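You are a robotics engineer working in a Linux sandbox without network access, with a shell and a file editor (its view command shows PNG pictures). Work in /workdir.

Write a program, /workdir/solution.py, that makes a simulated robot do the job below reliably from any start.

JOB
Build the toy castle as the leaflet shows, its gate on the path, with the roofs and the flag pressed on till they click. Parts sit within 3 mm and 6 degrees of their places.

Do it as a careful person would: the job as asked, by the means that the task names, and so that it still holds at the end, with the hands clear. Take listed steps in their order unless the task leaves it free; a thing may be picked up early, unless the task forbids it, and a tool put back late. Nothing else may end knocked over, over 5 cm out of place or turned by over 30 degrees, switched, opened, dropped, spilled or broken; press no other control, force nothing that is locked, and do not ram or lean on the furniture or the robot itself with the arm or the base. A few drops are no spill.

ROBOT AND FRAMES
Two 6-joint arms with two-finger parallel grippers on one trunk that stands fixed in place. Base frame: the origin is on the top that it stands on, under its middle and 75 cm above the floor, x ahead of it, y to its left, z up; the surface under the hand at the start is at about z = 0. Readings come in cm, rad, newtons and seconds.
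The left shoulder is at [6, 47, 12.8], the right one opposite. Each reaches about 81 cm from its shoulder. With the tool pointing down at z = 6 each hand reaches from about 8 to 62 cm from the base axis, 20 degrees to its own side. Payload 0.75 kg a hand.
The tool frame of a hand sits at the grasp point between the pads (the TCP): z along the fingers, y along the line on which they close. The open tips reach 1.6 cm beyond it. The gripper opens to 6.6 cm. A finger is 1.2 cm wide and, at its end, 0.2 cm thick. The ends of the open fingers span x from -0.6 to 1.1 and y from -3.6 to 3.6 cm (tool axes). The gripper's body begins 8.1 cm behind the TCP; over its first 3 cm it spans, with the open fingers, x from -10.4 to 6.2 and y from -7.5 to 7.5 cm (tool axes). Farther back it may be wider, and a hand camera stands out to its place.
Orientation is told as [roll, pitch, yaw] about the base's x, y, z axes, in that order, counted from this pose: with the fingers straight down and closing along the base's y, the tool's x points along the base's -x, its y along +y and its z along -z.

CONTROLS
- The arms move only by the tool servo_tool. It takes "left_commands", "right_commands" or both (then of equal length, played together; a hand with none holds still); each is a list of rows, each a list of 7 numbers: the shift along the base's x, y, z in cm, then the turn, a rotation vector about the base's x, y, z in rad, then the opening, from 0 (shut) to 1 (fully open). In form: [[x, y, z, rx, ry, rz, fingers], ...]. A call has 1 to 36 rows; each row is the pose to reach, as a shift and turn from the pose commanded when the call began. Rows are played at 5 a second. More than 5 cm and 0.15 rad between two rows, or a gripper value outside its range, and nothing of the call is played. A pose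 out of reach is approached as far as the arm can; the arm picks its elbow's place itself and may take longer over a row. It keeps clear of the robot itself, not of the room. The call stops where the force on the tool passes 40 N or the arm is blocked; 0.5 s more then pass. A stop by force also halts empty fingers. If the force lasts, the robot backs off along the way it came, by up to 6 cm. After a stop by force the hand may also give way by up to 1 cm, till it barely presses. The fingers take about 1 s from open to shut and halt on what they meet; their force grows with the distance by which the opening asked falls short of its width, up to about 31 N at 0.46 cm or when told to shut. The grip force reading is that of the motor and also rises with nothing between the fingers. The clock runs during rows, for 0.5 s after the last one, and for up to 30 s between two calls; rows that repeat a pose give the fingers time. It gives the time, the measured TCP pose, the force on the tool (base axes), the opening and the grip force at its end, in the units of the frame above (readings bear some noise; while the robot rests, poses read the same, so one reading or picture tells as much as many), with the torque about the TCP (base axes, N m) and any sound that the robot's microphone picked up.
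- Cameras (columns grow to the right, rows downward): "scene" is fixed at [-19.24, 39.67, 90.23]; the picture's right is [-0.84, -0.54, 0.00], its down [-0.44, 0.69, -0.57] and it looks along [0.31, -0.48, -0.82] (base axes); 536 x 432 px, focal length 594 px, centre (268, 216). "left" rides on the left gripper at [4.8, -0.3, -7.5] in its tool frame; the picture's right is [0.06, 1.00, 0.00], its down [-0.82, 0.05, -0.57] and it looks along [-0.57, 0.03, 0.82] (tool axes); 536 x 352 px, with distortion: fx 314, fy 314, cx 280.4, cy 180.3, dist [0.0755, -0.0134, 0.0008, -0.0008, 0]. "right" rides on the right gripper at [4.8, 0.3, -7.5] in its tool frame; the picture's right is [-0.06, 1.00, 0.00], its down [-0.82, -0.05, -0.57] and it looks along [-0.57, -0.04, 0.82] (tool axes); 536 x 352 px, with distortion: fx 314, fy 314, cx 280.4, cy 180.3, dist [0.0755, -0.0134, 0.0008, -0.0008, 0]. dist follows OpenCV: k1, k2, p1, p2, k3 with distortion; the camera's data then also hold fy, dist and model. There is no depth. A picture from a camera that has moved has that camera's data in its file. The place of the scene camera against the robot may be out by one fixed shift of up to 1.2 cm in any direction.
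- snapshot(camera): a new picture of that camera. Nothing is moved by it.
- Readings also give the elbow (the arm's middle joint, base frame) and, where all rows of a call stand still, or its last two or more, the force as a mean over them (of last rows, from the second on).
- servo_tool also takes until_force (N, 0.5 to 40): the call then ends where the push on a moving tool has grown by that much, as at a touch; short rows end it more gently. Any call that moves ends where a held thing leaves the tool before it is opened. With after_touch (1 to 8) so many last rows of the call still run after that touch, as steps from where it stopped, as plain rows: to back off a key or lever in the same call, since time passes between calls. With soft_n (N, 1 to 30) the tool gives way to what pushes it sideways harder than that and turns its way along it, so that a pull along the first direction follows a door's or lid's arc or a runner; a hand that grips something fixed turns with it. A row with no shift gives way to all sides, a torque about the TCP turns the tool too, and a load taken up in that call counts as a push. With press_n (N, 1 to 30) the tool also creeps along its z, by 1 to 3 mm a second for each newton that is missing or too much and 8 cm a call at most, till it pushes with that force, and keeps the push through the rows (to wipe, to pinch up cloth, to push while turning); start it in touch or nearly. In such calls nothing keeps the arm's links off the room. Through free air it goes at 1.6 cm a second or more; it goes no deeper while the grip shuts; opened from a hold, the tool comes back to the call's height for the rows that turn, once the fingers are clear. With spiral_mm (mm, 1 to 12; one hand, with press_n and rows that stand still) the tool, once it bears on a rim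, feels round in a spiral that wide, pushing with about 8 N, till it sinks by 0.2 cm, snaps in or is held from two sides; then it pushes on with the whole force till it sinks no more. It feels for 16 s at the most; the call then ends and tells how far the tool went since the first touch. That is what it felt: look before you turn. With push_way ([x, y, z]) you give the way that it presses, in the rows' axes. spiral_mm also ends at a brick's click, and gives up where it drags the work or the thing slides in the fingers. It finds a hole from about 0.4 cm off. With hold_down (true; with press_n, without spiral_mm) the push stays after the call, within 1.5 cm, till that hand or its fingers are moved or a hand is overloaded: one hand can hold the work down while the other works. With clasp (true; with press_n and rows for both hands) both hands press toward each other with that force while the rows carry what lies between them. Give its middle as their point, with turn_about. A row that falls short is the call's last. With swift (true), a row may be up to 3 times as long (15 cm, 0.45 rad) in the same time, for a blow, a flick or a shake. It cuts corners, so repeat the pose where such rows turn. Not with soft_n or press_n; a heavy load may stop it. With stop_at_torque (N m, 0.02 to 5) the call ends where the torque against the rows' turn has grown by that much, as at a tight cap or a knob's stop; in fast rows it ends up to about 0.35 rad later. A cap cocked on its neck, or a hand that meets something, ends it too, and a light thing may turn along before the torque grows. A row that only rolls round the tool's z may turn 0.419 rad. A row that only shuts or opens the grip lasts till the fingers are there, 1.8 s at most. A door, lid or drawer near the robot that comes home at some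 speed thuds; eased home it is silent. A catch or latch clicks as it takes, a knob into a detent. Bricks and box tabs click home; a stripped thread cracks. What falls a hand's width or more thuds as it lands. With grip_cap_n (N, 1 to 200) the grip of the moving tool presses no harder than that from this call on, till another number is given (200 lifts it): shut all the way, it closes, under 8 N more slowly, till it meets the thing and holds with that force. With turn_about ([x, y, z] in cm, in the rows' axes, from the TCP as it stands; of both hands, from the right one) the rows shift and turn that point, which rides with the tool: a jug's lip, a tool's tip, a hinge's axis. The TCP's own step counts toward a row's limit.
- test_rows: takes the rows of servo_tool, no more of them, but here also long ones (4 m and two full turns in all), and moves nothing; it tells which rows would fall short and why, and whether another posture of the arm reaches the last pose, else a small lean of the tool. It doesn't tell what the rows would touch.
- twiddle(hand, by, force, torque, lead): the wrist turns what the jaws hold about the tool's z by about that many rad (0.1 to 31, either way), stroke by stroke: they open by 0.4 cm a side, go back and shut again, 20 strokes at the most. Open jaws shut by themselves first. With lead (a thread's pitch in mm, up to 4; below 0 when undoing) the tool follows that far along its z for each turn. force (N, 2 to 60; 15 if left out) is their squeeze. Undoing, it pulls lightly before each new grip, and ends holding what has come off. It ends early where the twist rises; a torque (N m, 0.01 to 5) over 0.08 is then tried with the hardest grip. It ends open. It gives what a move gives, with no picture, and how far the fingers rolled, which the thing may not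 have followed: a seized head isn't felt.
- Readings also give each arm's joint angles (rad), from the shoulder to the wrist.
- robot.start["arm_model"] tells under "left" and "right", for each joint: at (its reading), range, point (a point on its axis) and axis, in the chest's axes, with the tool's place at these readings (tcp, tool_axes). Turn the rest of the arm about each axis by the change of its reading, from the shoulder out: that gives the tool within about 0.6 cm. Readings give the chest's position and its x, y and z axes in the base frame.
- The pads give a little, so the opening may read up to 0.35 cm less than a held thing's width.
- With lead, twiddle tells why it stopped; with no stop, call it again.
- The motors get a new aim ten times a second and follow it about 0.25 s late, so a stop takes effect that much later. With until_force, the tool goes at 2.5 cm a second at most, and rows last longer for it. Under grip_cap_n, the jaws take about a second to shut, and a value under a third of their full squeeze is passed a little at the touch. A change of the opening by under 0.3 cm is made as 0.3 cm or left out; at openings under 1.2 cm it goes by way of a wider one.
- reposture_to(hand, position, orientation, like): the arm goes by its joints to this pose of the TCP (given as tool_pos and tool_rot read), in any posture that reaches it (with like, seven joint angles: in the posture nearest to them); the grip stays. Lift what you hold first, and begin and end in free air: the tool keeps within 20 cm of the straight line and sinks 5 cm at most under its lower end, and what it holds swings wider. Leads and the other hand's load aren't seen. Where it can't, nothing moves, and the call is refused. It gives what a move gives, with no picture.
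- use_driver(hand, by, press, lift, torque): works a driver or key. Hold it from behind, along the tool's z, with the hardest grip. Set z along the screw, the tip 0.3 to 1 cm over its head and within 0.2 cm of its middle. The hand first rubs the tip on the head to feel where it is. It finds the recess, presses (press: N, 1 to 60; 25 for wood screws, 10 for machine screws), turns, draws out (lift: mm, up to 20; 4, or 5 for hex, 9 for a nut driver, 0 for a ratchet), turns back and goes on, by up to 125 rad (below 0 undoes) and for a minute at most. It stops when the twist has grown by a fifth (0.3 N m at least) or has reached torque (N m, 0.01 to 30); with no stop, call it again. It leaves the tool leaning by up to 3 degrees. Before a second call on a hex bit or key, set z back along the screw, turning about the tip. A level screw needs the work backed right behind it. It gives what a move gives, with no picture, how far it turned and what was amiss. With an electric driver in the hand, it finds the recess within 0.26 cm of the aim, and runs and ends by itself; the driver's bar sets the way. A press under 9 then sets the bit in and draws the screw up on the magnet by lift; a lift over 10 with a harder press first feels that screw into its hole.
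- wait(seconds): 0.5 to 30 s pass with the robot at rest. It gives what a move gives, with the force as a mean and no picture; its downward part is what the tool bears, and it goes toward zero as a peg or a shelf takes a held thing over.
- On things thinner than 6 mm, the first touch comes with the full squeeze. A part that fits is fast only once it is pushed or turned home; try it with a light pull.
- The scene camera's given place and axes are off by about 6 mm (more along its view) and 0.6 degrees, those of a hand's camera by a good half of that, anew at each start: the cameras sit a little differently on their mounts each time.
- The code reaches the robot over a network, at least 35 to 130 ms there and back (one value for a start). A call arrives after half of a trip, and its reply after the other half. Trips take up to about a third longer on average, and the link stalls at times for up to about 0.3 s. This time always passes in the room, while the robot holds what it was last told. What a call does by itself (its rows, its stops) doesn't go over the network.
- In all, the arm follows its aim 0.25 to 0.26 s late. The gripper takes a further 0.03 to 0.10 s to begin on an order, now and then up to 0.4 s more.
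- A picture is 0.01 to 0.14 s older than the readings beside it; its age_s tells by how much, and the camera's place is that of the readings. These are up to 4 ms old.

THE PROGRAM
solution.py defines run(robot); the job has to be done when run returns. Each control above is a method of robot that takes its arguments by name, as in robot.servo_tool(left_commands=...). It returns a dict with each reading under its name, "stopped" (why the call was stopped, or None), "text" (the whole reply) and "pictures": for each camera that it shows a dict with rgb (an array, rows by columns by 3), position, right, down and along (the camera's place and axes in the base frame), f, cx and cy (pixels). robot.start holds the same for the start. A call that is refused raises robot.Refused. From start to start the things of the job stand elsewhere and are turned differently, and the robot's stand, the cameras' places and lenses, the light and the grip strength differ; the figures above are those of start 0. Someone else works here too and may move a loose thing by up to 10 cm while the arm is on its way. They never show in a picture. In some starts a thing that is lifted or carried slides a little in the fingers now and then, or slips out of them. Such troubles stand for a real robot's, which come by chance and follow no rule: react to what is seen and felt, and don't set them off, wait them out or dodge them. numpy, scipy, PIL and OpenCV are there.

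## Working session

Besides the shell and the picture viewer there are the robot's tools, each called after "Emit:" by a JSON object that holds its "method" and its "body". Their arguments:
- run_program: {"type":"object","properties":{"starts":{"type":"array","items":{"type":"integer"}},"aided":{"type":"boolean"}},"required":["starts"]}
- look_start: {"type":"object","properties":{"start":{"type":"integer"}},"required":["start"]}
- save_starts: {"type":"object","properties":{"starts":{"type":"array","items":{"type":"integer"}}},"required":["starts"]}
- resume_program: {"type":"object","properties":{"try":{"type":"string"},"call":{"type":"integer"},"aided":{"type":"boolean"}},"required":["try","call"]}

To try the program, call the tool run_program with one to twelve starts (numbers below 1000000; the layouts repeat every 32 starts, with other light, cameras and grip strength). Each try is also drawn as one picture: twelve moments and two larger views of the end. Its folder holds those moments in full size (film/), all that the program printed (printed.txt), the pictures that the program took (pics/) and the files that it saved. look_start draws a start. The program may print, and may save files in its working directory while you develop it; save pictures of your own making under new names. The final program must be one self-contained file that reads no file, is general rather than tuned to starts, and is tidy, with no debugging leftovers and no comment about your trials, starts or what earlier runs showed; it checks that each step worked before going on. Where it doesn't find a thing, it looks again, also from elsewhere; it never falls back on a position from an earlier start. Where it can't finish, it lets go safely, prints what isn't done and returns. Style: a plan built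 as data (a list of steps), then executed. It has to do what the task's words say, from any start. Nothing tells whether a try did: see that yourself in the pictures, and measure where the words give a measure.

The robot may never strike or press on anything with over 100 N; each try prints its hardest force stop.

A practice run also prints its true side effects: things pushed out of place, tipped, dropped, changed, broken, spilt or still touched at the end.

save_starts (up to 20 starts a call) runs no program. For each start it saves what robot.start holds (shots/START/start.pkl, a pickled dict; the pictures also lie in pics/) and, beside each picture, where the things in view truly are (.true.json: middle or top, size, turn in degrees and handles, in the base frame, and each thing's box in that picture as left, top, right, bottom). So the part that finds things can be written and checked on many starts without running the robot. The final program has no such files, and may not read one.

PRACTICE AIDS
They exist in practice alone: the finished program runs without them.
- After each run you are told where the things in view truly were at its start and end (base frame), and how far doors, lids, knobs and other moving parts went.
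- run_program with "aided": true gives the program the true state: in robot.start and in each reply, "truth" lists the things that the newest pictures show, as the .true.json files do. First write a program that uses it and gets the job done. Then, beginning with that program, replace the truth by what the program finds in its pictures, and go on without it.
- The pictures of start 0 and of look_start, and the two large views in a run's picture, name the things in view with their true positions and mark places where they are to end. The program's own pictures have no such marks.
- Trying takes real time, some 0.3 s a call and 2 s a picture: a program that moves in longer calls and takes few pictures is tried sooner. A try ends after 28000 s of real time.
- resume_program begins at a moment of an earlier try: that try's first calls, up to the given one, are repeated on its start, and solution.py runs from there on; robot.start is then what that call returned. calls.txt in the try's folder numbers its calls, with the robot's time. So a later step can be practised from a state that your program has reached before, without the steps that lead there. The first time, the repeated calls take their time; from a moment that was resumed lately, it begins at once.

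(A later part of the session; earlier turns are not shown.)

```bash
cd /workdir && cat src/80_builder.py
```

```text
# ---------------------------------------------------------------- building

PLACES = {"base": np.eye(4), **{step.name: step.place for step in PLAN}}
LOOKOUTS = ((4, 10), (3, 12), (2, 8), (4, 14), (0, 10), (0, 14), (0, 7), (0, BACK))
SEEN = 0.4
PLAIN = {"tan": 0.63, "grey": 0.55, "yellow": 0.55}


def in_grip(part):
    """How well a part's pose in the fingers is known."""
    spread = np.linalg.inv(trust((0.3, 0.06, 0.3), (0.025, 0.1, 0.025), part.local))
    spread[5, 5] += 0.1 * part.kind.rolls
    return np.linalg.inv(spread)


def rolled(part):
    """The poses into which a part may have rolled about its own axis."""
    return [part.pose @ placed(yaw=angle) for angle in np.arange(-6, 7) * 0.15] if part.kind.rolls else [part.pose]


def refind(views, thing, things, poses, shifts, weigh, count=3):
    """Lays a thing on its edges, from where it is thought to be and from so many poses that suit its colour."""
    middle, starts = pose(thing.shape.solid.middle), []
    for _, T in seek(views, thing.shape, poses, shifts, [other for other in things if other is not thing], 0.06, count):
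        if len(starts) < count and all(np.any(np.greater(gap(T @ middle, S @ middle), (0.5, 0.14))) for S in starts):
            starts.append(T)
    fit_from([{thing: T} for T in starts], views, [thing], lambda: {thing: weigh(thing)}, things, WIDE_FIT[1:])


def follow_slip(views, part, things):
    """Finds a held part anew if it has slid or turned between the fingers."""
    hand = part.parent.pose
    poses = [turned_about(T, apply(hand, PAD + Z), angle * hand[:3, 1]) for T in rolled(part) for angle in np.arange(-7, 8) * 0.08]
    refind(views, part, things, poses, lattice(1.6, 0.12) @ hand[:3, [0, 2, 1]].T, in_grip, 6)
    if edge_share(views, [part], things) < 0.75:
        aside = [{part: part.pose @ pose(by * X)} for by in (-1.7, -0.85, 0.85, 1.7)]
        fit_from(aside, views, [part], lambda: {part: in_grip(part)}, things, WIDE_FIT)


class Builder:
    """Takes the parts and sets them in."""

    def __init__(self, finder):
        self.finder, self.room = finder, finder.room
        self.built, self.fast, self.flawed = {"base": self.room.base}, [], []
        self.failed_grips, self.scene = [], self.room.base.pose[:3, 3]

    def open_steps(self):
        return [step for step in PLAN if step.name not in self.built]

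    def seat(self, step):
        """Where a part has to go, as the parts that take it in stand now."""
        nominal = self.room.base.pose @ step.place
        spots = np.array([spot + height * Z for _, spot, height in step.guides])
        found = np.array([apply(inv(nominal) @ self.built[name].pose @ inv(PLACES[name]) @ step.place, spot)
                          for (name, _, _), spot in zip(step.guides, spots)])
        a, b = (points[:, :2] - points[:, :2].mean(axis=0) for points in (spots, found))
        turn = placed(yaw=np.arctan2((a[:, 0] * b[:, 1] - a[:, 1] * b[:, 0]).sum(), (a * b).sum() + 1e-6))
        return nominal @ shifted(turn, (found - apply(turn, spots)).mean(axis=0) * (1, 1, 0))

    # -- taking

    def spot(self, arm, part, views, reach):
        """Finds a part, and the things next to it, as they stand to this arm's hand."""
        room, giver, before, local = self.room, self.room.other(arm), part.pose, part.local
        views.insert(0, room.look(arm))
        if giver.held is part:
            (_, T), = seek(views[:1], part.shape, [before], lattice(reach, 0.12) @ views[0].camera.pose[:3, :3].T, [], 0.06)
            loose = {giver.hand: trust(0.4, 0.02)}
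            fit_from([{giver.hand: T @ inv(local)}], views[:1], [part], lambda: loose, room.things, WIDE_FIT)
            follow_slip([views[0], views[-1]], part, room.things)
            fit([(views[0], part), (views[-1], part)], {**loose, part: in_grip(part)}, room.things)
        else:
            for thing in room.things:
                near = thing.shape.bulk.distance(apply(inv(thing.pose), before[None, :3, 3]))[0] < 9 and reach > 1
                if thing is part.parent or near and thing.parent is None and thing.kind not in (LEAFLET, part.kind):
                    refind(views[:1], thing, room.things, [thing.pose], lattice(reach, 0.2),
                           lambda one: resting(one, 0.2, 0.1, 0.005))
            tilt = 0.05 if part.kind is FLAG else 0.02
            refind(views[:1], part, room.things, [part.pose], lattice(reach, 0.12), lambda one: resting(one, 0.3, 0.2, tilt))
        found = edge_share(views[:1], [part], room.things)
        SHOW("spot", views[:1], [part], room, round(found, 2), round(merit(views[:1], part, room.things), 2), six(inv(before) @ part.pose))  #DEV
        doubtful = part.parent is None and found < 0.75 and merit(views[:1], part, room.things) < max(
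            FAIR, rival(views[:1], part, room.things).merit - 0.05)
        if found < 0.7 * SEEN or doubtful:
            part.local = local
            raise Trouble(f"the {part.kind.name} is not where it was")

    def face(self, arm, part, there):
        """Goes to where the hand has a part in view, some way back from this pose."""
        room = self.room
        if arm.opening < 1:
            arm.jaws(WIDEST)
        poses = np.array([there @ pose((aside, 0, -back)) for aside, back in LOOKOUTS])
        obstacles = room.obstacles(arm, alone=not room.other(arm).held)
        for margin in (MARGIN, 0.3):
            q, good = room.usable(arm, poses, obstacles, margin)
            if good.any():
                return room.travel(arm, q[good][0])
        raise Trouble(f"no way to look at the {part.kind.name}")

    def grip(self, arm, part, k, tool):
        """Closes in on a part, looking twice on the way, and shuts the fingers on it; tells whether squarely."""
        grips, giver = part.kind.grips, self.room.other(arm)
        askew = gap(tool, grips.tools[k])[1]
        span, squarely = grips.span(k, askew), grips.squaring[k] or askew < 0.01
        turning = inv(tool) @ grips.tools[k] if squarely else np.eye(4)
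        self.face(arm, part, part.pose @ tool)
        views = [self.room.look(giver)] if giver.held is part else []
        self.spot(arm, part, views, 1.5)
        if part.parent is None:
            there = part.pose @ tool
            turn_right(views, part, self.room.things, 15)
            if gap(there, part.pose @ tool)[1] > 0.1: print("   turned otherwise")  #DEV
            tool = inv(part.pose) @ there
        way_out = backed(part.pose @ tool, BACK + 0.5)
        way_in = arm.joints(np.array([way_out, backed(part.pose @ tool, 3.0)]))
        if self.room.clear(arm, way_in, self.room.obstacles(arm, [part], alone=True), 0.3).min() < 0.1:
            arm.jaws(span)
        try:
            arm.slide(shifted(backed(part.pose @ tool, BACK), 0.3 * Z), 3.0)
            arm.slide(shifted(backed(part.pose @ tool, 3.0), 0.3 * Z))
            self.spot(arm, part, views, 0.8)
            there = part.pose @ tool
            arm.jaws(span)
            arm.advance(shifted(there, 0.3 * Z), grips.spots[k], 0.6, there[:3, 2], within=0.2)
            if not arm.advance(there, grips.spots[k], 0.2, within=0.1, firm=5):
                arm.slide(shifted(arm.hand.pose, 0.08 * Z))
            elif gap(there, arm.hand.pose)[0] > 0.3:
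                arm.slide(there)
            off = inv(there) @ arm.hand.pose
            if np.linalg.norm(off[:3, 3]) > 0.7:
                raise Trouble(f"the fingers do not get round the {part.kind.name}")
            arm.jaws(0.0)
            print("   gripped", arm.width, grips.widths[k], six(off), arm.reply[arm.side + "_grasp_force"])  #DEV
            if not max(grips.widths[k] - 0.4, 0.06) < arm.width < grips.widths[k] + 0.3 + 2.5 * askew * (not squarely):
                raise Trouble(f"the grip on the {part.kind.name} failed")
        except Trouble:
            arm.jaws(max(span, arm.width + 0.5))
            arm.slide(way_out)
            raise
        arm.held, arm.held_width = part, arm.width
        part.parent, part.local = arm.hand, inv(tool @ turning @ pose(off[:3, 3] * (1, 0, 1)))
        return squarely

    def check_hold(self, arm):
        if arm.lost_hold():
            raise Trouble(f"the {arm.held.kind.name} slipped out of the fingers")

    def take(self, steps):
        """Picks up the part for that one of these steps which is easiest."""
        room, options = self.room, []
        for step, part in ((step, part) for step in steps for part in room.all_of(step.kind)):
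            if all(option[0] > 5 for option in options) and part not in self.built.values():
                shunned = [(arm, k) for kind, arm, k in self.failed_grips if kind is part.kind]
                options.append((*Choice(room, part, step, self.seat(step)).pick(shunned), step, part))
        if not options:
            raise Trouble(f"there is no part for the {steps[0].name}")
        cost, arm, k, tool, step, part = min(options, key=lambda option: option[0])
        if cost == np.inf or part.parent is None and sum(kind is part.kind for kind, _, _ in self.failed_grips) > 2:
            self.failed_grips.clear()
            self.nudge(step, part)
            raise Trouble(f"the {part.kind.name} could not be gripped where it was")
        print("=====", step.name, "pick", arm.side, round(cost, 1), six(tool))  #DEV
        if not self.pick_up(arm, part, k, tool):
            self.put_down(arm)
            raise Trouble(f"the {part.kind.name} has to be gripped anew, squarely")
        return arm, step

    def nudge(self, step, part):
        """Pushes a part along the table to where it is easier to grip."""
        room, choice = self.room, Choice(self.room, part, step, self.seat(step))
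        options = [(cost + choice.outlook(shifted(part.pose, way)), arm, inv(part.pose) @ start, way)
                   for arm in room.arms for cost, start, way in nudges(room, arm, part)]
        self.scene = part.pose[:3, 3]
        if options:
            cost, arm, tool, way = min(options, key=lambda option: option[0])
            print("===== nudge", part.kind.name, arm.side, round(cost, 1), six(part.pose @ tool), way.round(1))  #DEV
            room.park(room.other(arm))
            try:
                self.face(arm, part, part.pose @ tool)
                self.spot(arm, part, [], 1.5)
                start = part.pose @ tool
                arm.jaws(0.0)
                room.travel(arm, arm.joints(backed(start, BACK)))
                if arm.advance(start, FINGERTIP, 0.6, start[:3, 2], firm=5):
                    arm.advance(shifted(start, way), FINGERTIP, 0.6, unit(way), firm=5)
                arm.slide(backed(arm.hand.pose, BACK))
            finally:
                room.forget(part)

    def pick_up(self, arm, part, k, tool):
        """Grips a part and lifts it; tells whether it is held squarely."""
        self.scene = part.pose[:3, 3]
        self.room.park(self.room.other(arm))
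        try:
            squarely = self.grip(arm, part, k, tool)
        except Trouble:
            self.failed_grips.append((part.kind, arm, k))
            self.room.forget(part)
            raise
        self.failed_grips.clear()
        self.lift(arm)
        return squarely

    @contextmanager
    def foreseeing(self, step):
        """Lets the room look as it will at the latest when this step's turn comes."""
        room, things = self.room, self.room.things
        before = [other for other in self.open_steps() if other.number <= step.number and other is not step]
        gone = {other.kind for other in before if other.number < step.number}
        room.things = [thing for thing in things if thing.kind not in gone or thing in self.built.values()]
        room.things += [Thing(other.kind, other.place, room.base) for other in before]
        try:
            yield
        finally:
            room.things = things

    def clear_site(self, number):
        """Moves the parts of later steps away that could hardly be picked up any more when the castle has grown."""
        room = self.room
        for step in {step.kind: step for step in self.open_steps() if step.number > number}.values():
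            for part in room.all_of(step.kind):
                if part.parent is None and gap(part.pose, room.base.pose)[0] < 28:
                    with self.foreseeing(step):
                        later = min(picks(room, arm, part)[0].min() for arm in room.arms)
                    if later > 5:
                        starts = [(arm, *picks(room, arm, part)) for arm in room.arms]
                        arm, costs, tools = min(starts, key=lambda start: start[1].min())
                        if costs.min() < later - 2:
                            print("===== clearing", part.kind.name, arm.side, costs.min(), later)  #DEV
                            self.pick_up(arm, part, costs.argmin(), tools[costs.argmin()])
                            self.put_down(arm)

    def lift(self, arm):
        """Lifts the held part straight up, by 3 cm or until it is free of what is round it."""
        heights = np.arange(3, 13.0)
        poses = np.array([shifted(arm.held.pose, height * Z) for height in heights])
        free = clearance([(arm.held.shape.cloud, poses)], self.room.obstacles(arm, alone=True), 0.6) >= 0.6
        arm.slide(shifted(arm.hand.pose, heights[free.argmax()] * Z))
        self.check_hold(arm)

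    def pass_on(self, giver, k, T):
        """Hands the part over to the other hand."""
        room, taker, part = self.room, self.room.other(giver), giver.held
        room.travel(giver, giver.joints(T @ inv(part.local)))
        self.check_hold(giver)
        self.grip(taker, part, k, part.kind.grips.tools[k])
        self.let_go(giver)
        self.check_hold(taker)
        return taker

    def let_go(self, arm):
        arm.held, arm.clicked = None, False
        arm.send([arm.idle_aim()])
        arm.jaws(arm.width + 1.3)
        arm.slide(backed(arm.hand.pose, BACK))

    def put_down(self, arm):
        """Lays the held part on a free spot of the table, from which it is easy to take to its seat."""
        room, part = self.room, arm.held
        for tip in (0.0, 0.3, 0.6, 1.0):
            places = resting_places(room, arm, part, tip)[:24]
            if places:
                break
        else:
            raise Trouble(f"there is no place to lay the {part.kind.name} down")
        step = next(step for step in self.open_steps() if step.kind is part.kind)
        with self.foreseeing(step):
            choice = Choice(room, part, step, room.base.pose @ step.place)
            _, T = min(places, key=lambda place: place[0] + choice.outlook(place[1]))
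        print("  put down", six(T))  #DEV
        self.scene, tool = T[:3, 3], T @ inv(part.local)
        room.travel(arm, arm.joints(shifted(tool, 3 * Z)))
        self.check_hold(arm)
        arm.advance(shifted(tool, -1.5 * Z), PAD, 0.4, firm=4)
        part.put(T)
        if tip:
            room.forget(part)
        self.let_go(arm)

    # -- setting in

    def lookout(self, arm, step, earlier=()):
        """Takes the other hand to where it sees best how the held part stands to its guides."""
        room, part, other = self.room, arm.held, self.room.other(arm)
        guides = [self.built[name] for name, _, _ in step.guides]
        spots = [apply(self.seat(step), spot + height * Z) for _, spot, height in step.guides]
        known = {**{guide: trust(0.05, 0.01) for guide in guides}, part: 16 * in_grip(part), room.base: trust(0.08, 0.002)}
        rows = np.vstack([(motion(part, point, list(known)) - motion(guide, point, list(known))) * [[1], [1], [0.3]]
                          for guide, point in zip(guides, spots)])
        if other.opening < 1:
            other.jaws(WIDEST)
        for near, far, lean in ((16, 27, 1.2), (20, 38, 1.4), (25, 50, 1.5)):
            poses = room.gazes(other, np.mean(spots, axis=0), near, far, lean, 900)
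            for q in room.best_gazes(other, poses, known, rows, earlier)[:3]:
                path = room.route(other, q)
                if path is not None and other.follow(path):
                    return
        raise Trouble("no place to watch from")

    def watch(self, arm, step):
        """Finds how the held part stands to the parts that take it in; tells whether surely.

        The other hand looks from where it is and from one more side, and the holding hand looks, too.
        """
        room, part, castle = self.room, arm.held, list(self.built.values())
        guides = [guide for guide in {self.built[name] for name, _, _ in step.guides} if guide is not room.base]
        first = room.look(room.other(arm))
        self.lookout(arm, step, [first])
        views = [room.look(room.other(arm)), first, room.look(arm)]
        before = inv(self.seat(step)) @ part.pose  #DEV
        loose = {room.base: trust(0.3, 0.008), **{view.hand: trust(0.3, 0.01) for view in views[:2]}}
        fit(list(itertools.product(views, castle)), loose, room.things, WIDE_FIT)
        follow_slip(views, part, room.things)
        planes = (np.eye(3), views[0].camera.pose[:3, :3])
        seen = [seek(views[:1], part.shape, [part.pose], lattice(1.8, 0.12) @ plane.T, castle, 0.06)[0][1] for plane in planes]
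        starts = [{node: part.pose @ inv(T) @ node.pose for node in loose} for T in seen if gap(T, part.pose)[0] > 0.2]
        fit_from(starts, views, castle + [part], lambda: loose, room.things, WIDE_FIT)
        loose.update({guide: trust((0.06, 0.06, 0.03), (0.004, 0.004, 0.03)) for guide in guides})
        fit(list(itertools.product(views, castle + [part])), {**loose, part: in_grip(part)}, room.things)
        if part.shape.marks.size:
            turn_right(views, part, room.things, 25)
        shares = [edge_share(views, some, room.things) for some in ([part], castle, guides or castle)]
        SHOW("watch", views, [part] + castle, room, np.round(shares, 2), six(inv(self.seat(step)) @ part.pose @ inv(before)))  #DEV
        return min(shares) > SEEN and shares[0] > PLAIN.get(part.shape.colour, SEEN)

    def set_in(self, arm, step, twin, short):
        """Lowers the held part into its place; short tells how far it is to slide down by itself.

        Tells whether it did so; it does not if the part has slid far in the fingers.
        """
        room, part, planned = self.room, arm.held, arm.held.local
        rims = sorted({height for _, _, height in step.guides}, reverse=True)

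        def tool_at(height, give=0.0):
            return shifted(self.seat(step) @ pose(give * X) @ twin, aside + height * Z) @ inv(part.local)

        def end_at(rim):
            return np.mean([spot for _, spot, height in step.guides if height == rim], axis=0)

        def spot_at(rim):
            return apply(part.local @ inv(twin), end_at(rim))

        def height():
            return arm.short_of(tool_at(0), spot_at(rims[-1]))[0]

        def enter(rim):
            """A plate that catches on a rim turns in the fingers, which is seen but hardly felt."""
            before, give = part.local, -0.025 * end_at(rim)[0]
            arm.advance(tool_at(rim + 0.6, give), spot_at(rim), 0.5)
            entered = arm.advance(tool_at(max(rim - 0.45, 0.45), give), spot_at(rim), 0.12, within=0.06, firm=10)
            if entered and step.slides and not self.watch(arm, step):
                return False
            return entered and not np.any(np.greater(gap(inv(before), inv(part.local)), (0.35, 0.045)))

        def sink():
            arm.advance(tool_at(short + 0.3), spot_at(rims[-1]), 0.6)
            if not short:
                arm.advance(tool_at(-1.5), spot_at(rims[-1]), 0.2, firm=6)
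            print("   sunk", round(height() - short, 2), arm.clicked)  #DEV
            return height() < short + 0.45

        self.scene, arm.clicked, aside = self.seat(step)[:3, 3], False, np.zeros(3)
        room.travel(arm, arm.joints(tool_at(rims[0] + 2.6)))
        self.check_hold(arm)
        self.lookout(arm, step)
        for attempt in range(7):
            if not self.watch(arm, step):
                raise Trouble(f"the {step.name} and its place are not seen as expected")
            if np.any(np.greater(gap(inv(planned), inv(part.local)), (0.6, 0.12))):
                return False
            arm.slide(tool_at(rims[0] + 1.2))
            if all(enter(rim) for rim in rims) and sink() or arm.clicked:
                break
            print("   blocked at", round(height(), 2))  #DEV
            self.check_hold(arm)
            arm.send([arm.idle_aim()])
            arm.slide(shifted(arm.hand.pose, (rims[0] + 1.8 - height()) * Z))
            aside = 0.07 * (attempt % 2) * unit(room.random.normal(size=3) * (1, 1, 0))
        else:
            raise Trouble(f"the {step.name} does not go in")
        self.check_hold(arm)
        self.built[step.name], arm.held = part, None
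        grip, spot = tool_at(0), spot_at(rims[-1])
        part.put(self.seat(step), room.base)
        if step.clicks and (arm.press(spot) or part.kind is not FLAG and self.press_slopes(arm, grip)):
            self.fast.append(step.name)
        self.let_go(arm)
        self.inspect(step, [room.look(room.other(arm)), room.look(arm)])
        return True

    def press_slopes(self, arm, grip):
        """Presses a roof home with the fingertips on two of its slopes, starting from the grip on its rim."""
        arm.send([arm.idle_aim()])
        arm.jaws(WIDEST)
        arm.slide(shifted(grip, 3.2 * Z))
        arm.jaws(3.4)
        arm.advance(grip, FINGERTIP, 0.2, within=0.1, firm=5)
        clicked = arm.press(FINGERTIP, 33.0)
        arm.slide(shifted(arm.hand.pose, 0.5 * Z))
        return clicked

    def misplaced(self, steps, views):
        """Measures how the parts of these steps sit, and gives the steps whose parts are out of place."""
        if not views:
            raise Trouble("there is no place to look at the castle from")
        room, pairs = self.room, list(itertools.product(views, self.built.values()))
        hands = {view.hand: trust(0.3, 0.01) for view in views}
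        parts, wrong = [self.built[step.name] for step in steps], []
        fit(pairs, hands, room.things, WIDE_FIT)
        for part in parts:
            if part.kind.rolls:
                refind(views, part, room.things, rolled(part), lattice(0.2, 0.1), lambda one: trust(0.1, (0.02, 0.02, 0.3)))
        fit(pairs, {**hands, **{part: trust(0.3, 0.05) for part in parts}}, room.things, WIDE_FIT[1:])
        for step, part in zip(steps, parts):
            middle = pose(part.shape.solid.middle)
            shift, turn = gap(step.place @ middle, part.local @ middle)
            SHOW("seated", views if len(steps) == 1 else views[:0], [part, room.base], room, step.name, round(edge_share(views, [part], room.things), 2), round(shift, 2), six(inv(step.place) @ part.local))  #DEV
            if shift > 0.28 or turn > 5 * DEG or edge_share(views, [part], room.things) < SEEN:
                wrong.append(step)
        return wrong

    def look_round(self, steps):
        return self.finder.look_round(np.array([apply(self.seat(step), step.kind.shape.solid.middle) for step in steps]))

    def inspect(self, step, views):
        """Checks a part that has been set in; if it is out of place or has not clicked, it is to be set in again."""
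        room, part, wrong = self.room, self.built[step.name], False
        if step.name not in self.fast:
            if self.misplaced([step], views):
                views = self.look_round([step])
                wrong = self.misplaced([step], views)
            if wrong or step.clicks:
                del self.built[step.name]
                if wrong and edge_share(views, [part], room.things) < SEEN:
                    room.forget(part)
                raise Trouble(f"the {step.name} does not sit right")

    def look_over(self):
        """Looks the whole castle over, and notes the parts that seem out of place at a second look, too."""
        doubtful = self.misplaced(PLAN, self.look_round(PLAN))
        self.flawed = doubtful and self.misplaced(doubtful, self.look_round(doubtful))

    def bring(self, arm, step):
        """Brings the held part to its place, by way of the other hand or of the table if that is easier."""
        part = arm.held
        for _ in range(5):
            grip, seat = inv(part.local), self.seat(step)
            (cost,), (way,) = puts(self.room, arm, part, step, seat, grip[None], np.array([arm.width]))
            if cost > HANDOVER_COST + 2:
                choice = Choice(self.room, part, step, seat)
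                further, k, T = choice.pass_on(arm, grip, arm.width, False)
                if min(cost, further) == np.inf:
                    further, k, T = choice.pass_on(arm, grip, arm.width, True)
                if further < cost:
                    print("  handover", round(further, 1), six(part.kind.grips.tools[k]), six(T))  #DEV
                    arm = self.pass_on(arm, k, T)
                    continue
            print("  put", round(cost, 1), way and way[1])  #DEV
            if way is None:
                break
            if self.set_in(arm, step, *way):
                return
        self.put_down(arm)
        raise Trouble(f"the {step.name} has to be gripped anew")

    def go_on(self):
        """Does one more step of the leaflet, or checks the whole castle; tells whether it is finished."""
        steps = self.open_steps()
        steps = [step for step in steps if step.number == steps[0].number]
        holder = next((arm for arm in self.room.arms if arm.held), None)
        if holder:
            step = next((step for step in steps if step.kind is holder.held.kind), None)
            self.bring(holder, step) if step else self.put_down(holder)
        elif steps:
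            self.clear_site(steps[0].number)
            self.bring(*self.take(steps))
        else:
            self.look_over()
        return not steps

    def recover(self, afresh):
        """Takes the hands up and looks at what has happened; afresh, a held part is laid down first."""
        room = self.room
        for arm in room.arms:
            if arm.held:
                arm.jaws(0.0)
            if arm.lost_hold():
                self.scene = arm.hand.pose[:3, 3]
                room.forget(arm.held)
                arm.held = None
            with suppress(Trouble):
                if arm.held:
                    self.put_down(arm) if afresh else self.lift(arm)
                else:
                    arm.jaws(WIDEST)
        self.finder.review(self.scene)
```

```bash
cd /workdir && cat src/75_choice.py src/90_run.py src/70_plan.py
```

```text
# ---------------------------------------------------------------- choosing hands and grips

SKEWS = sorted((abs(yaw) / 10 + abs(tilt) / 6.5, yaw * DEG, tilt * DEG)
               for yaw in (0, -11, 11, -22, 22, -40, 40) for tilt in (0, -8, 8, -16, 16, -25, 25))
HANDOVER_COST = 3.0
BACK = 4.5


def ease(room, arm, stages, widths, obstacles):
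    """What it costs to take the bare hand through these stages of poses; infinite where it cannot go."""
    stages = np.array(stages)
    q = arm.joints(stages)
    spare = arm.chain.room(q).min(axis=0)
    good = (spare > 0.025) & (stages[0, :, 2, 2] < -0.1) & (np.ptp(q, axis=0).max(axis=1) < 1.2)
    free = np.where(good, 0.6, -1.0)
    for one in q:
        if good.any():
            free[good] = np.minimum(free[good], room.clear(arm, one[good], obstacles, 0.6, widths[good]))
            good = free > 0.03
    lean = np.arccos(np.clip(-stages[0, :, 2, 2], -1, 1))
    cramped = 4 * np.maximum(0.2 - spare, 0) + 3 * np.maximum(1.0 - q[..., 2].min(axis=0), 0)
    return np.where(good, lean ** 2 + cramped + 1.5 * (0.6 - free), np.inf)


def picks(room, arm, part, skews=SKEWS):
    """For each grip, what it costs to pick the part up so, and the tool's pose in the part's frame.

    Where the hand cannot stand square to a free part it stands askew.
    """
    grips, obstacles = part.kind.grips, room.obstacles(arm, [part], alone=True)
    costs, chosen = np.full(len(grips.tools), np.inf), grips.tools.copy()
    up = part.pose[2, :3]
    for extra, yaw, tilt in skews if part.parent is None else skews[:1]:
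        which = np.flatnonzero(costs > extra + grips.costs + 1)
        if extra > costs.min() + 5 or abs(yaw) > part.kind.play or not len(which):
            continue
        tools = grips.tools[which]
        spots = tools[:, :3, 3] + (tools[:, :3, :3] @ grips.spots[which, :, None])[..., 0]
        askew = np.tile(np.eye(4), (len(which), 1, 1))
        askew[:, :3, :3] = Rotation.from_rotvec(yaw * up + tilt * unit(cross(tools[:, :3, 1], up))).as_matrix()
        tools = shifted(askew @ shifted(tools, -spots), spots)
        there, spans = part.pose @ tools, grips.span(which, np.hypot(yaw, tilt))
        cost = extra + grips.costs[which] + 3 * (extra > 0) * ~grips.squaring[which] + ease(
            room, arm, [there, backed(there, BACK / 2), backed(there, BACK), shifted(there, 3 * Z)], spans, obstacles)
        better = cost < costs[which]
        if better.any():
            better[better] = clearance(hand_clouds(tools[better], spans[better]), [(part.shape.bulk, np.eye(4))], 0.3) > 0.25
        costs[which[better]], chosen[which[better]] = cost[better], tools[better]
    return costs, chosen


def puts(room, arm, part, step, seat, tools, widths):
    """For each of these grips, what it costs to set the part in so, in which turn, and how high it is let go."""
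    obstacles = room.obstacles(arm, [part], alone=True)
    top = max(height for _, _, height in step.guides) + 1.5
    costs, ways = np.full(len(tools), np.inf), [None] * len(tools)
    for short, twin in itertools.product((0.0, 1.2, 2.5, 4.0) if step.slides else (0.0,), part.kind.twins):
        which = np.flatnonzero(costs > 1.5 * short + 1)
        there = shifted(seat @ twin, short * Z) @ tools[which]
        stages = [there, backed(there, BACK / 2), backed(there, BACK)]
        stages += [shifted(there, (top - short) * share * Z) for share in (0.3, 0.6, 1.0)]
        cost = 1.5 * short + (short > 0) + 2 * ease(room, arm, stages, np.minimum(widths[which] + 1.2, WIDEST), obstacles)
        for k in np.flatnonzero(cost < costs[which]):
            costs[which[k]], ways[which[k]] = cost[k], (twin, short)
    return costs, ways


def hands_apart(grip, width, grips, which):
    """How far a second hand at these grips stays from one that holds the part, as the one comes and the other goes."""
    tools, apart = grips.tools[which], np.zeros(len(which))
    good = tools[:, :3, 2] @ grip[:3, 2] < 0.7
    apart[good] = 1.0
    for coming, going in ((0, 0), (2, 0), (BACK, 0), (0, 2), (0, BACK)):
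        if good.any():
            giver = [(solid, backed(grip, going) @ T) for solid, T in gripper(min(width + 1.2, WIDEST))]
            giver += [(solid, grip @ T) for solid, T in gripper(width)[:2]]
            movers = hand_clouds(backed(tools[good], coming), grips.span(which[good]) - 0.5)
            apart[good] = np.minimum(apart[good], clearance(movers, giver, 1.0))
            good = apart > 0.3
    return apart


def meeting(room, giver, grip, other_grip, part):
    """A pose of the part in the air at which both hands have their grips, or None."""
    taker, count = room.other(giver), 6000
    poses = np.tile(np.eye(4), (count, 1, 1))
    poses[:, :3, :3] = Rotation.from_quat(room.random.normal(size=(count, 4))).as_matrix()
    poses[:, :3, 3] = room.random.uniform((16, -22, 12), (40, 22, 28), (count, 3))
    costs, joints = 0.03 * poses[:, 2, 3], []
    for arm, tool, back in ((giver, grip, BACK), (taker, other_grip, 2 * BACK)):
        q = arm.joints(np.array([poses @ tool, poses @ backed(tool, back)]))
        spare = np.where(np.ptp(q, axis=0).max(axis=1) < 1.0, arm.chain.room(q).min(axis=0), -1.0)
        costs += np.where(spare > 0.06, 4 * np.maximum(0.3 - spare, 0) + 0.3 * np.abs(q[0, :, 3]), np.inf)
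        joints.append(q)
    costs += 0.05 * np.maximum(16 - np.linalg.norm(poses[:, :2, 3] - room.base.pose[:2, 3], axis=1), 0)
    around_them = room.obstacles(giver, [part], alone=True)
    for k in np.argsort(costs)[:min(25, np.isfinite(costs).sum())]:
        links = giver.solids(joints[0][0, k])[:3]
        if (clearance([(part.shape.cloud, poses[k:k + 1])], around_them, 3.0)[0] >= 3.0
                and room.clear(giver, joints[0][:, k], around_them, 3.0, WIDEST).min() >= 3.0
                and room.clear(taker, joints[1][:, k], around_them + links, 3.0, WIDEST).min() >= 3.0):
            return poses[k]
    return None


def handover(room, giver, part, grip, width, wanted):
    """The cheapest way to pass the part on: its cost, the other hand's grip and where they meet.

    wanted tells what each grip of the other hand is going to cost from then on.
    """
    grips, which = part.kind.grips, np.flatnonzero(np.isfinite(wanted))
    apart = hands_apart(grip, width, grips, which)
    costs = np.where(apart > 0.3, HANDOVER_COST + wanted[which] + 2 * (1 - apart), np.inf)
    for k in np.argsort(costs)[:min(6, np.isfinite(costs).sum())]:
        T = meeting(room, giver, grip, grips.tools[which[k]], part)
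        if T is not None:
            return costs[k], which[k], T
    return np.inf, None, None


def resting_places(room, arm, part, tip):
    """Poses on free spots of the table in which the hand can leave the part that it holds, with their costs.

    They are tipped by this angle from the poses in which the part comes to rest.
    """
    kind, obstacles, count = part.kind, room.obstacles(arm, alone=True), 6000
    points = room.floor(2.0)
    points = room.random.choice(points[room.usable_floor(points) & (np.hypot(points[..., 0] - 28, points[..., 1] / 2) < 22)], count)
    rests = [(way, some[0] @ A @ B) for way, some in enumerate(kind.rests) for A in kind.alike for B in kind.twins
             if abs(apply(some[0] @ A @ B, kind.shape.solid.corners)[:, 2].min()) < 0.05 and (way or A[2, 2] > 0)]
    drawn = room.random.integers(len(rests), size=count)
    first, second = spin("z", room.random.uniform(-PI, PI, 2 * count)).reshape(2, count, 4, 4)
    poses = second @ pose(turn=tip * X) @ first @ np.array([T for _, T in rests])[drawn]
    lowest = (poses[:, 2, :3] @ kind.shape.solid.corners.T).min(axis=1) + poses[:, 2, 3]
    poses = shifted(poses, points - np.outer(lowest, Z))
    tools = poses @ inv(part.local)
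    which = np.flatnonzero((arm.chain.room(arm.joints(tools)) > 0.1) & (tools[:, 2, 2] < -0.1))
    if len(which):
        which = which[clearance([(kind.shape.cloud, poses[which])], obstacles[1:], 3.5) >= 3.5][:300]
    if not len(which):
        return []
    stages = [shifted(tools[which], 0.3 * Z), backed(tools[which], BACK), shifted(tools[which], 3 * Z)]
    costs = 2 * ease(room, arm, stages, np.full(len(which), min(arm.width + 1.3, WIDEST)), obstacles)
    costs += 2.0 * np.array([way for way, _ in rests])[drawn[which]] + 0.04 * np.abs(points[which, 1])
    return [(costs[k], poses[which[k]]) for k in np.argsort(costs)[:np.isfinite(costs).sum()]]


def nudges(room, arm, part):
    """Ways to push a part aside with the shut fingertips: the cost, the tool's first pose and its way from there."""
    obstacles, own, found = room.obstacles(arm, [part], alone=True), [(part.shape.bulk, part.pose)], []
    angles = room.random.uniform((-PI, 0, -PI), (PI, 0.85, PI), (800, 3))
    tools = np.array([tilted(*some) for some in angles])
    heights = max(apply(part.pose, part.shape.solid.corners)[:, 2].min(), 0) + 0.15 + 0.55 * np.sin(angles[:, 1])
    tools = shifted(tools, np.outer(heights, Z) - tools[:, :3, :3] @ FINGERTIP)
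    for way, length in itertools.product(ring(1, 0, 12), (5, 9)):
        moved = np.array([shifted(part.pose, 0.3 * Z + by * way) for by in range(length + 1)])
        free = clearance([(part.shape.cloud, moved)], obstacles, 0.2)
        if free.min() > free[0] - 0.15:
            line = apply(part.pose, part.shape.body).mean(axis=0) - np.outer(np.arange(9, 0, -0.2), way)
            starts = shifted(tools, line[np.argmax(part.shape.bulk.distance(apply(inv(part.pose), line)) < 1.8)] * (1, 1, 0))
            stages = [shifted(starts, share * (length + 1) * way) for share in (0, 0.33, 0.66, 1)]
            costs = ease(room, arm, stages + [backed(starts, BACK), backed(stages[-1], BACK)], np.zeros(len(starts)), obstacles)
            for k in np.argsort(costs)[:np.isfinite(costs).sum()]:
                if clearance(hand_clouds(np.array([backed(starts[k], by) for by in (0, 2, BACK)]), 0.0), own, 0.3).min() >= 0.3:
                    found.append((costs[k] + length / 10, starts[k], (length + 1) * way))
                    break
    return found


class Choice:
    """Knows for one part which grips of which hand lead to its seat, at once or by way of the other hand."""

    def __init__(self, room, part, step, seat):
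        self.room, self.part, self.grips = room, part, part.kind.grips
        self.direct = {arm: self.grips.costs + puts(room, arm, part, step, seat, self.grips.tools, self.grips.widths)[0]
                       for arm in room.arms}

    @cached_property
    def roundabout(self):
        """What each grip costs if the part is passed on once more from it."""
        everyone, costs = np.arange(len(self.grips.tools)), {}
        for arm in self.room.arms:
            then = self.direct[self.room.other(arm)]
            costs[arm] = np.full(len(everyone), np.inf)
            for k in np.argsort(then)[:min(5, np.isfinite(then).sum())]:
                apart = hands_apart(self.grips.tools[k], self.grips.widths[k], self.grips, everyone)
                cost = then[k] + HANDOVER_COST + self.grips.costs + 2 * (1 - apart)
                costs[arm] = np.minimum(costs[arm], np.where(apart > 0.5, cost, np.inf))
        return costs

    def pass_on(self, arm, grip, width, twice):
        wanted = self.roundabout if twice else self.direct
        return handover(self.room, arm, self.part, grip, width, wanted[self.room.other(arm)])

    def outlook(self, T):
        """Roughly what it would cost to take the part to its seat if it rested at this pose."""
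        trial, things = Thing(self.part.kind, T), self.room.things
        self.room.things = self.room.but(self.part)
        costs = [picks(self.room, arm, trial, SKEWS[:1])[0] + np.minimum(self.direct[arm], self.roundabout[arm]).clip(0, 20)
                 for arm in self.room.arms]
        self.room.things = things
        return min(np.min(costs), 30)

    def pick(self, shunned=()):
        """The best start: its cost, the arm, the grip's number and the tool's pose in the part's frame."""
        starts, best = [], (np.inf, None, None, None)
        for arm in self.room.arms:
            costs, tools = picks(self.room, arm, self.part)
            starts += [(costs[k] + 1.5 * shunned.count((arm, k)), arm, k, tools[k]) for k in np.flatnonzero(np.isfinite(costs))]
        starts.sort(key=lambda start: start[0])
        for cost, arm, k, tool in starts:
            best = min(best, (cost + self.direct[arm][k], arm, k, tool), key=lambda start: start[0])
        for twice in (False, True):
            if starts and starts[0][0] + (1 + twice) * (HANDOVER_COST + 0.5) < best[0]:
                likely = [] if twice else sorted(starts, key=lambda start: start[0] + self.roundabout[start[1]][start[2]])
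                for cost, arm, k, tool in likely[:8] + starts[:8]:
                    if cost + (1 + twice) * (HANDOVER_COST + 0.5) < best[0]:
                        cost += self.pass_on(arm, self.grips.tools[k], self.grips.widths[k], twice)[0]
                        best = min(best, (cost, arm, k, tool), key=lambda start: start[0])
        if best[0] == np.inf and starts and any(np.isfinite(costs).any() for costs in self.direct.values()):
            return (starts[0][0] + 10 * HANDOVER_COST, *starts[0][1:])
        return best


def attempt(robot, action, *arguments):
    """Gives what the action gives, or None if it runs into trouble."""
    try:
        return action(*arguments)
    except (Trouble, robot.Refused) as trouble:
        print("Setback:", trouble)
        return None


def build(robot, builder):
    """Works through the plan; after each setback it looks again and goes on from what it finds."""
    setbacks, most_built = 0, 0
    while setbacks < 9:
        KEEP(builder)  #DEV
        finished = attempt(robot, builder.go_on)
        if finished:
            return
        if len(builder.built) > most_built:
            setbacks, most_built = 0, len(builder.built)
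        if finished is None:
            setbacks += 1
            attempt(robot, builder.recover, setbacks % 4 == 0)


def run(robot):
    room = Room(robot)
    finder, done = Finder(room), []
    if attempt(robot, finder.survey) or attempt(robot, finder.survey):
        builder = Builder(finder)
        build(robot, builder)
        done = [step for step in PLAN if step.name in builder.built and step not in builder.flawed]
        for arm in room.arms:
            if arm.held:
                attempt(robot, builder.put_down, arm)
    for arm in room.arms:
        attempt(robot, room.park, arm)
    missing = [step.name for step in PLAN if step not in done]
    print("Not done: " + ", ".join(missing) if missing else "The castle is built.")


# ---------------------------------------------------------------- the leaflet's steps

@dataclass(eq=False)
class Step:
    """One part to be set in.

    Steps under one number of the leaflet may be taken in any order.
    place is its pose on the base. Each guide names an earlier part that takes it in, the spot of
    the new part that enters there, and how far over its place the new part then is.
    """
    number: int
    name: str
    kind: Kind
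    place: np.ndarray
    guides: list
    clicks: bool = False
    slides: bool = False


def socket(bearing, height=0.5):
    """A pose over a socket of the base, facing its middle."""
    return placed(yaw=bearing * DEG) @ placed(13 / np.sqrt(3), 0, height, PI)


def side(bearing, height=1.33):
    """A pose between two sockets, its x running anticlockwise."""
    return placed(yaw=bearing * DEG) @ placed(6.5 / np.sqrt(3), 0, height, PI / 2)


def around(name, height):
    return [(name, (x, 0, 0), height) for x in (-1.5, 1.5)]


def between(first, second, heights):
    return [(first, (-4.6, 0, 0), heights[0]), (second, (4.6, 0, 0), heights[1])]


PLAN = [
    Step(2, "tall tower", TALL_TOWER, socket(90), around("base", 0.83)),
    Step(2, "left tower", SHORT_TOWER, socket(210), around("base", 0.83)),
    Step(2, "right tower", SHORT_TOWER, socket(330), around("base", 0.83)),
    Step(3, "left wall", WALL, side(150), between("tall tower", "left tower", (9.57, 6.97)), slides=True),
    Step(3, "right wall", WALL, side(30), between("right tower", "tall tower", (6.97, 9.57)), slides=True),
    Step(4, "gate", GATE, side(270), between("left tower", "right tower", (6.97, 6.97)), slides=True),
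    Step(5, "portcullis", PORTCULLIS, side(270), around("gate", 5.8), slides=True),
    Step(6, "left roof", DARK_ROOF, socket(210, 7.7), around("left tower", 0.6), clicks=True),
    Step(6, "right roof", DARK_ROOF, socket(330, 7.7), around("right tower", 0.6), clicks=True),
    Step(6, "red roof", RED_ROOF, socket(90, 10.3), around("tall tower", 0.6), clicks=True),
    Step(7, "flag", FLAG, socket(90, 14.5), [("red roof", (0, 0, 0), 0.7)], clicks=True),
]
```

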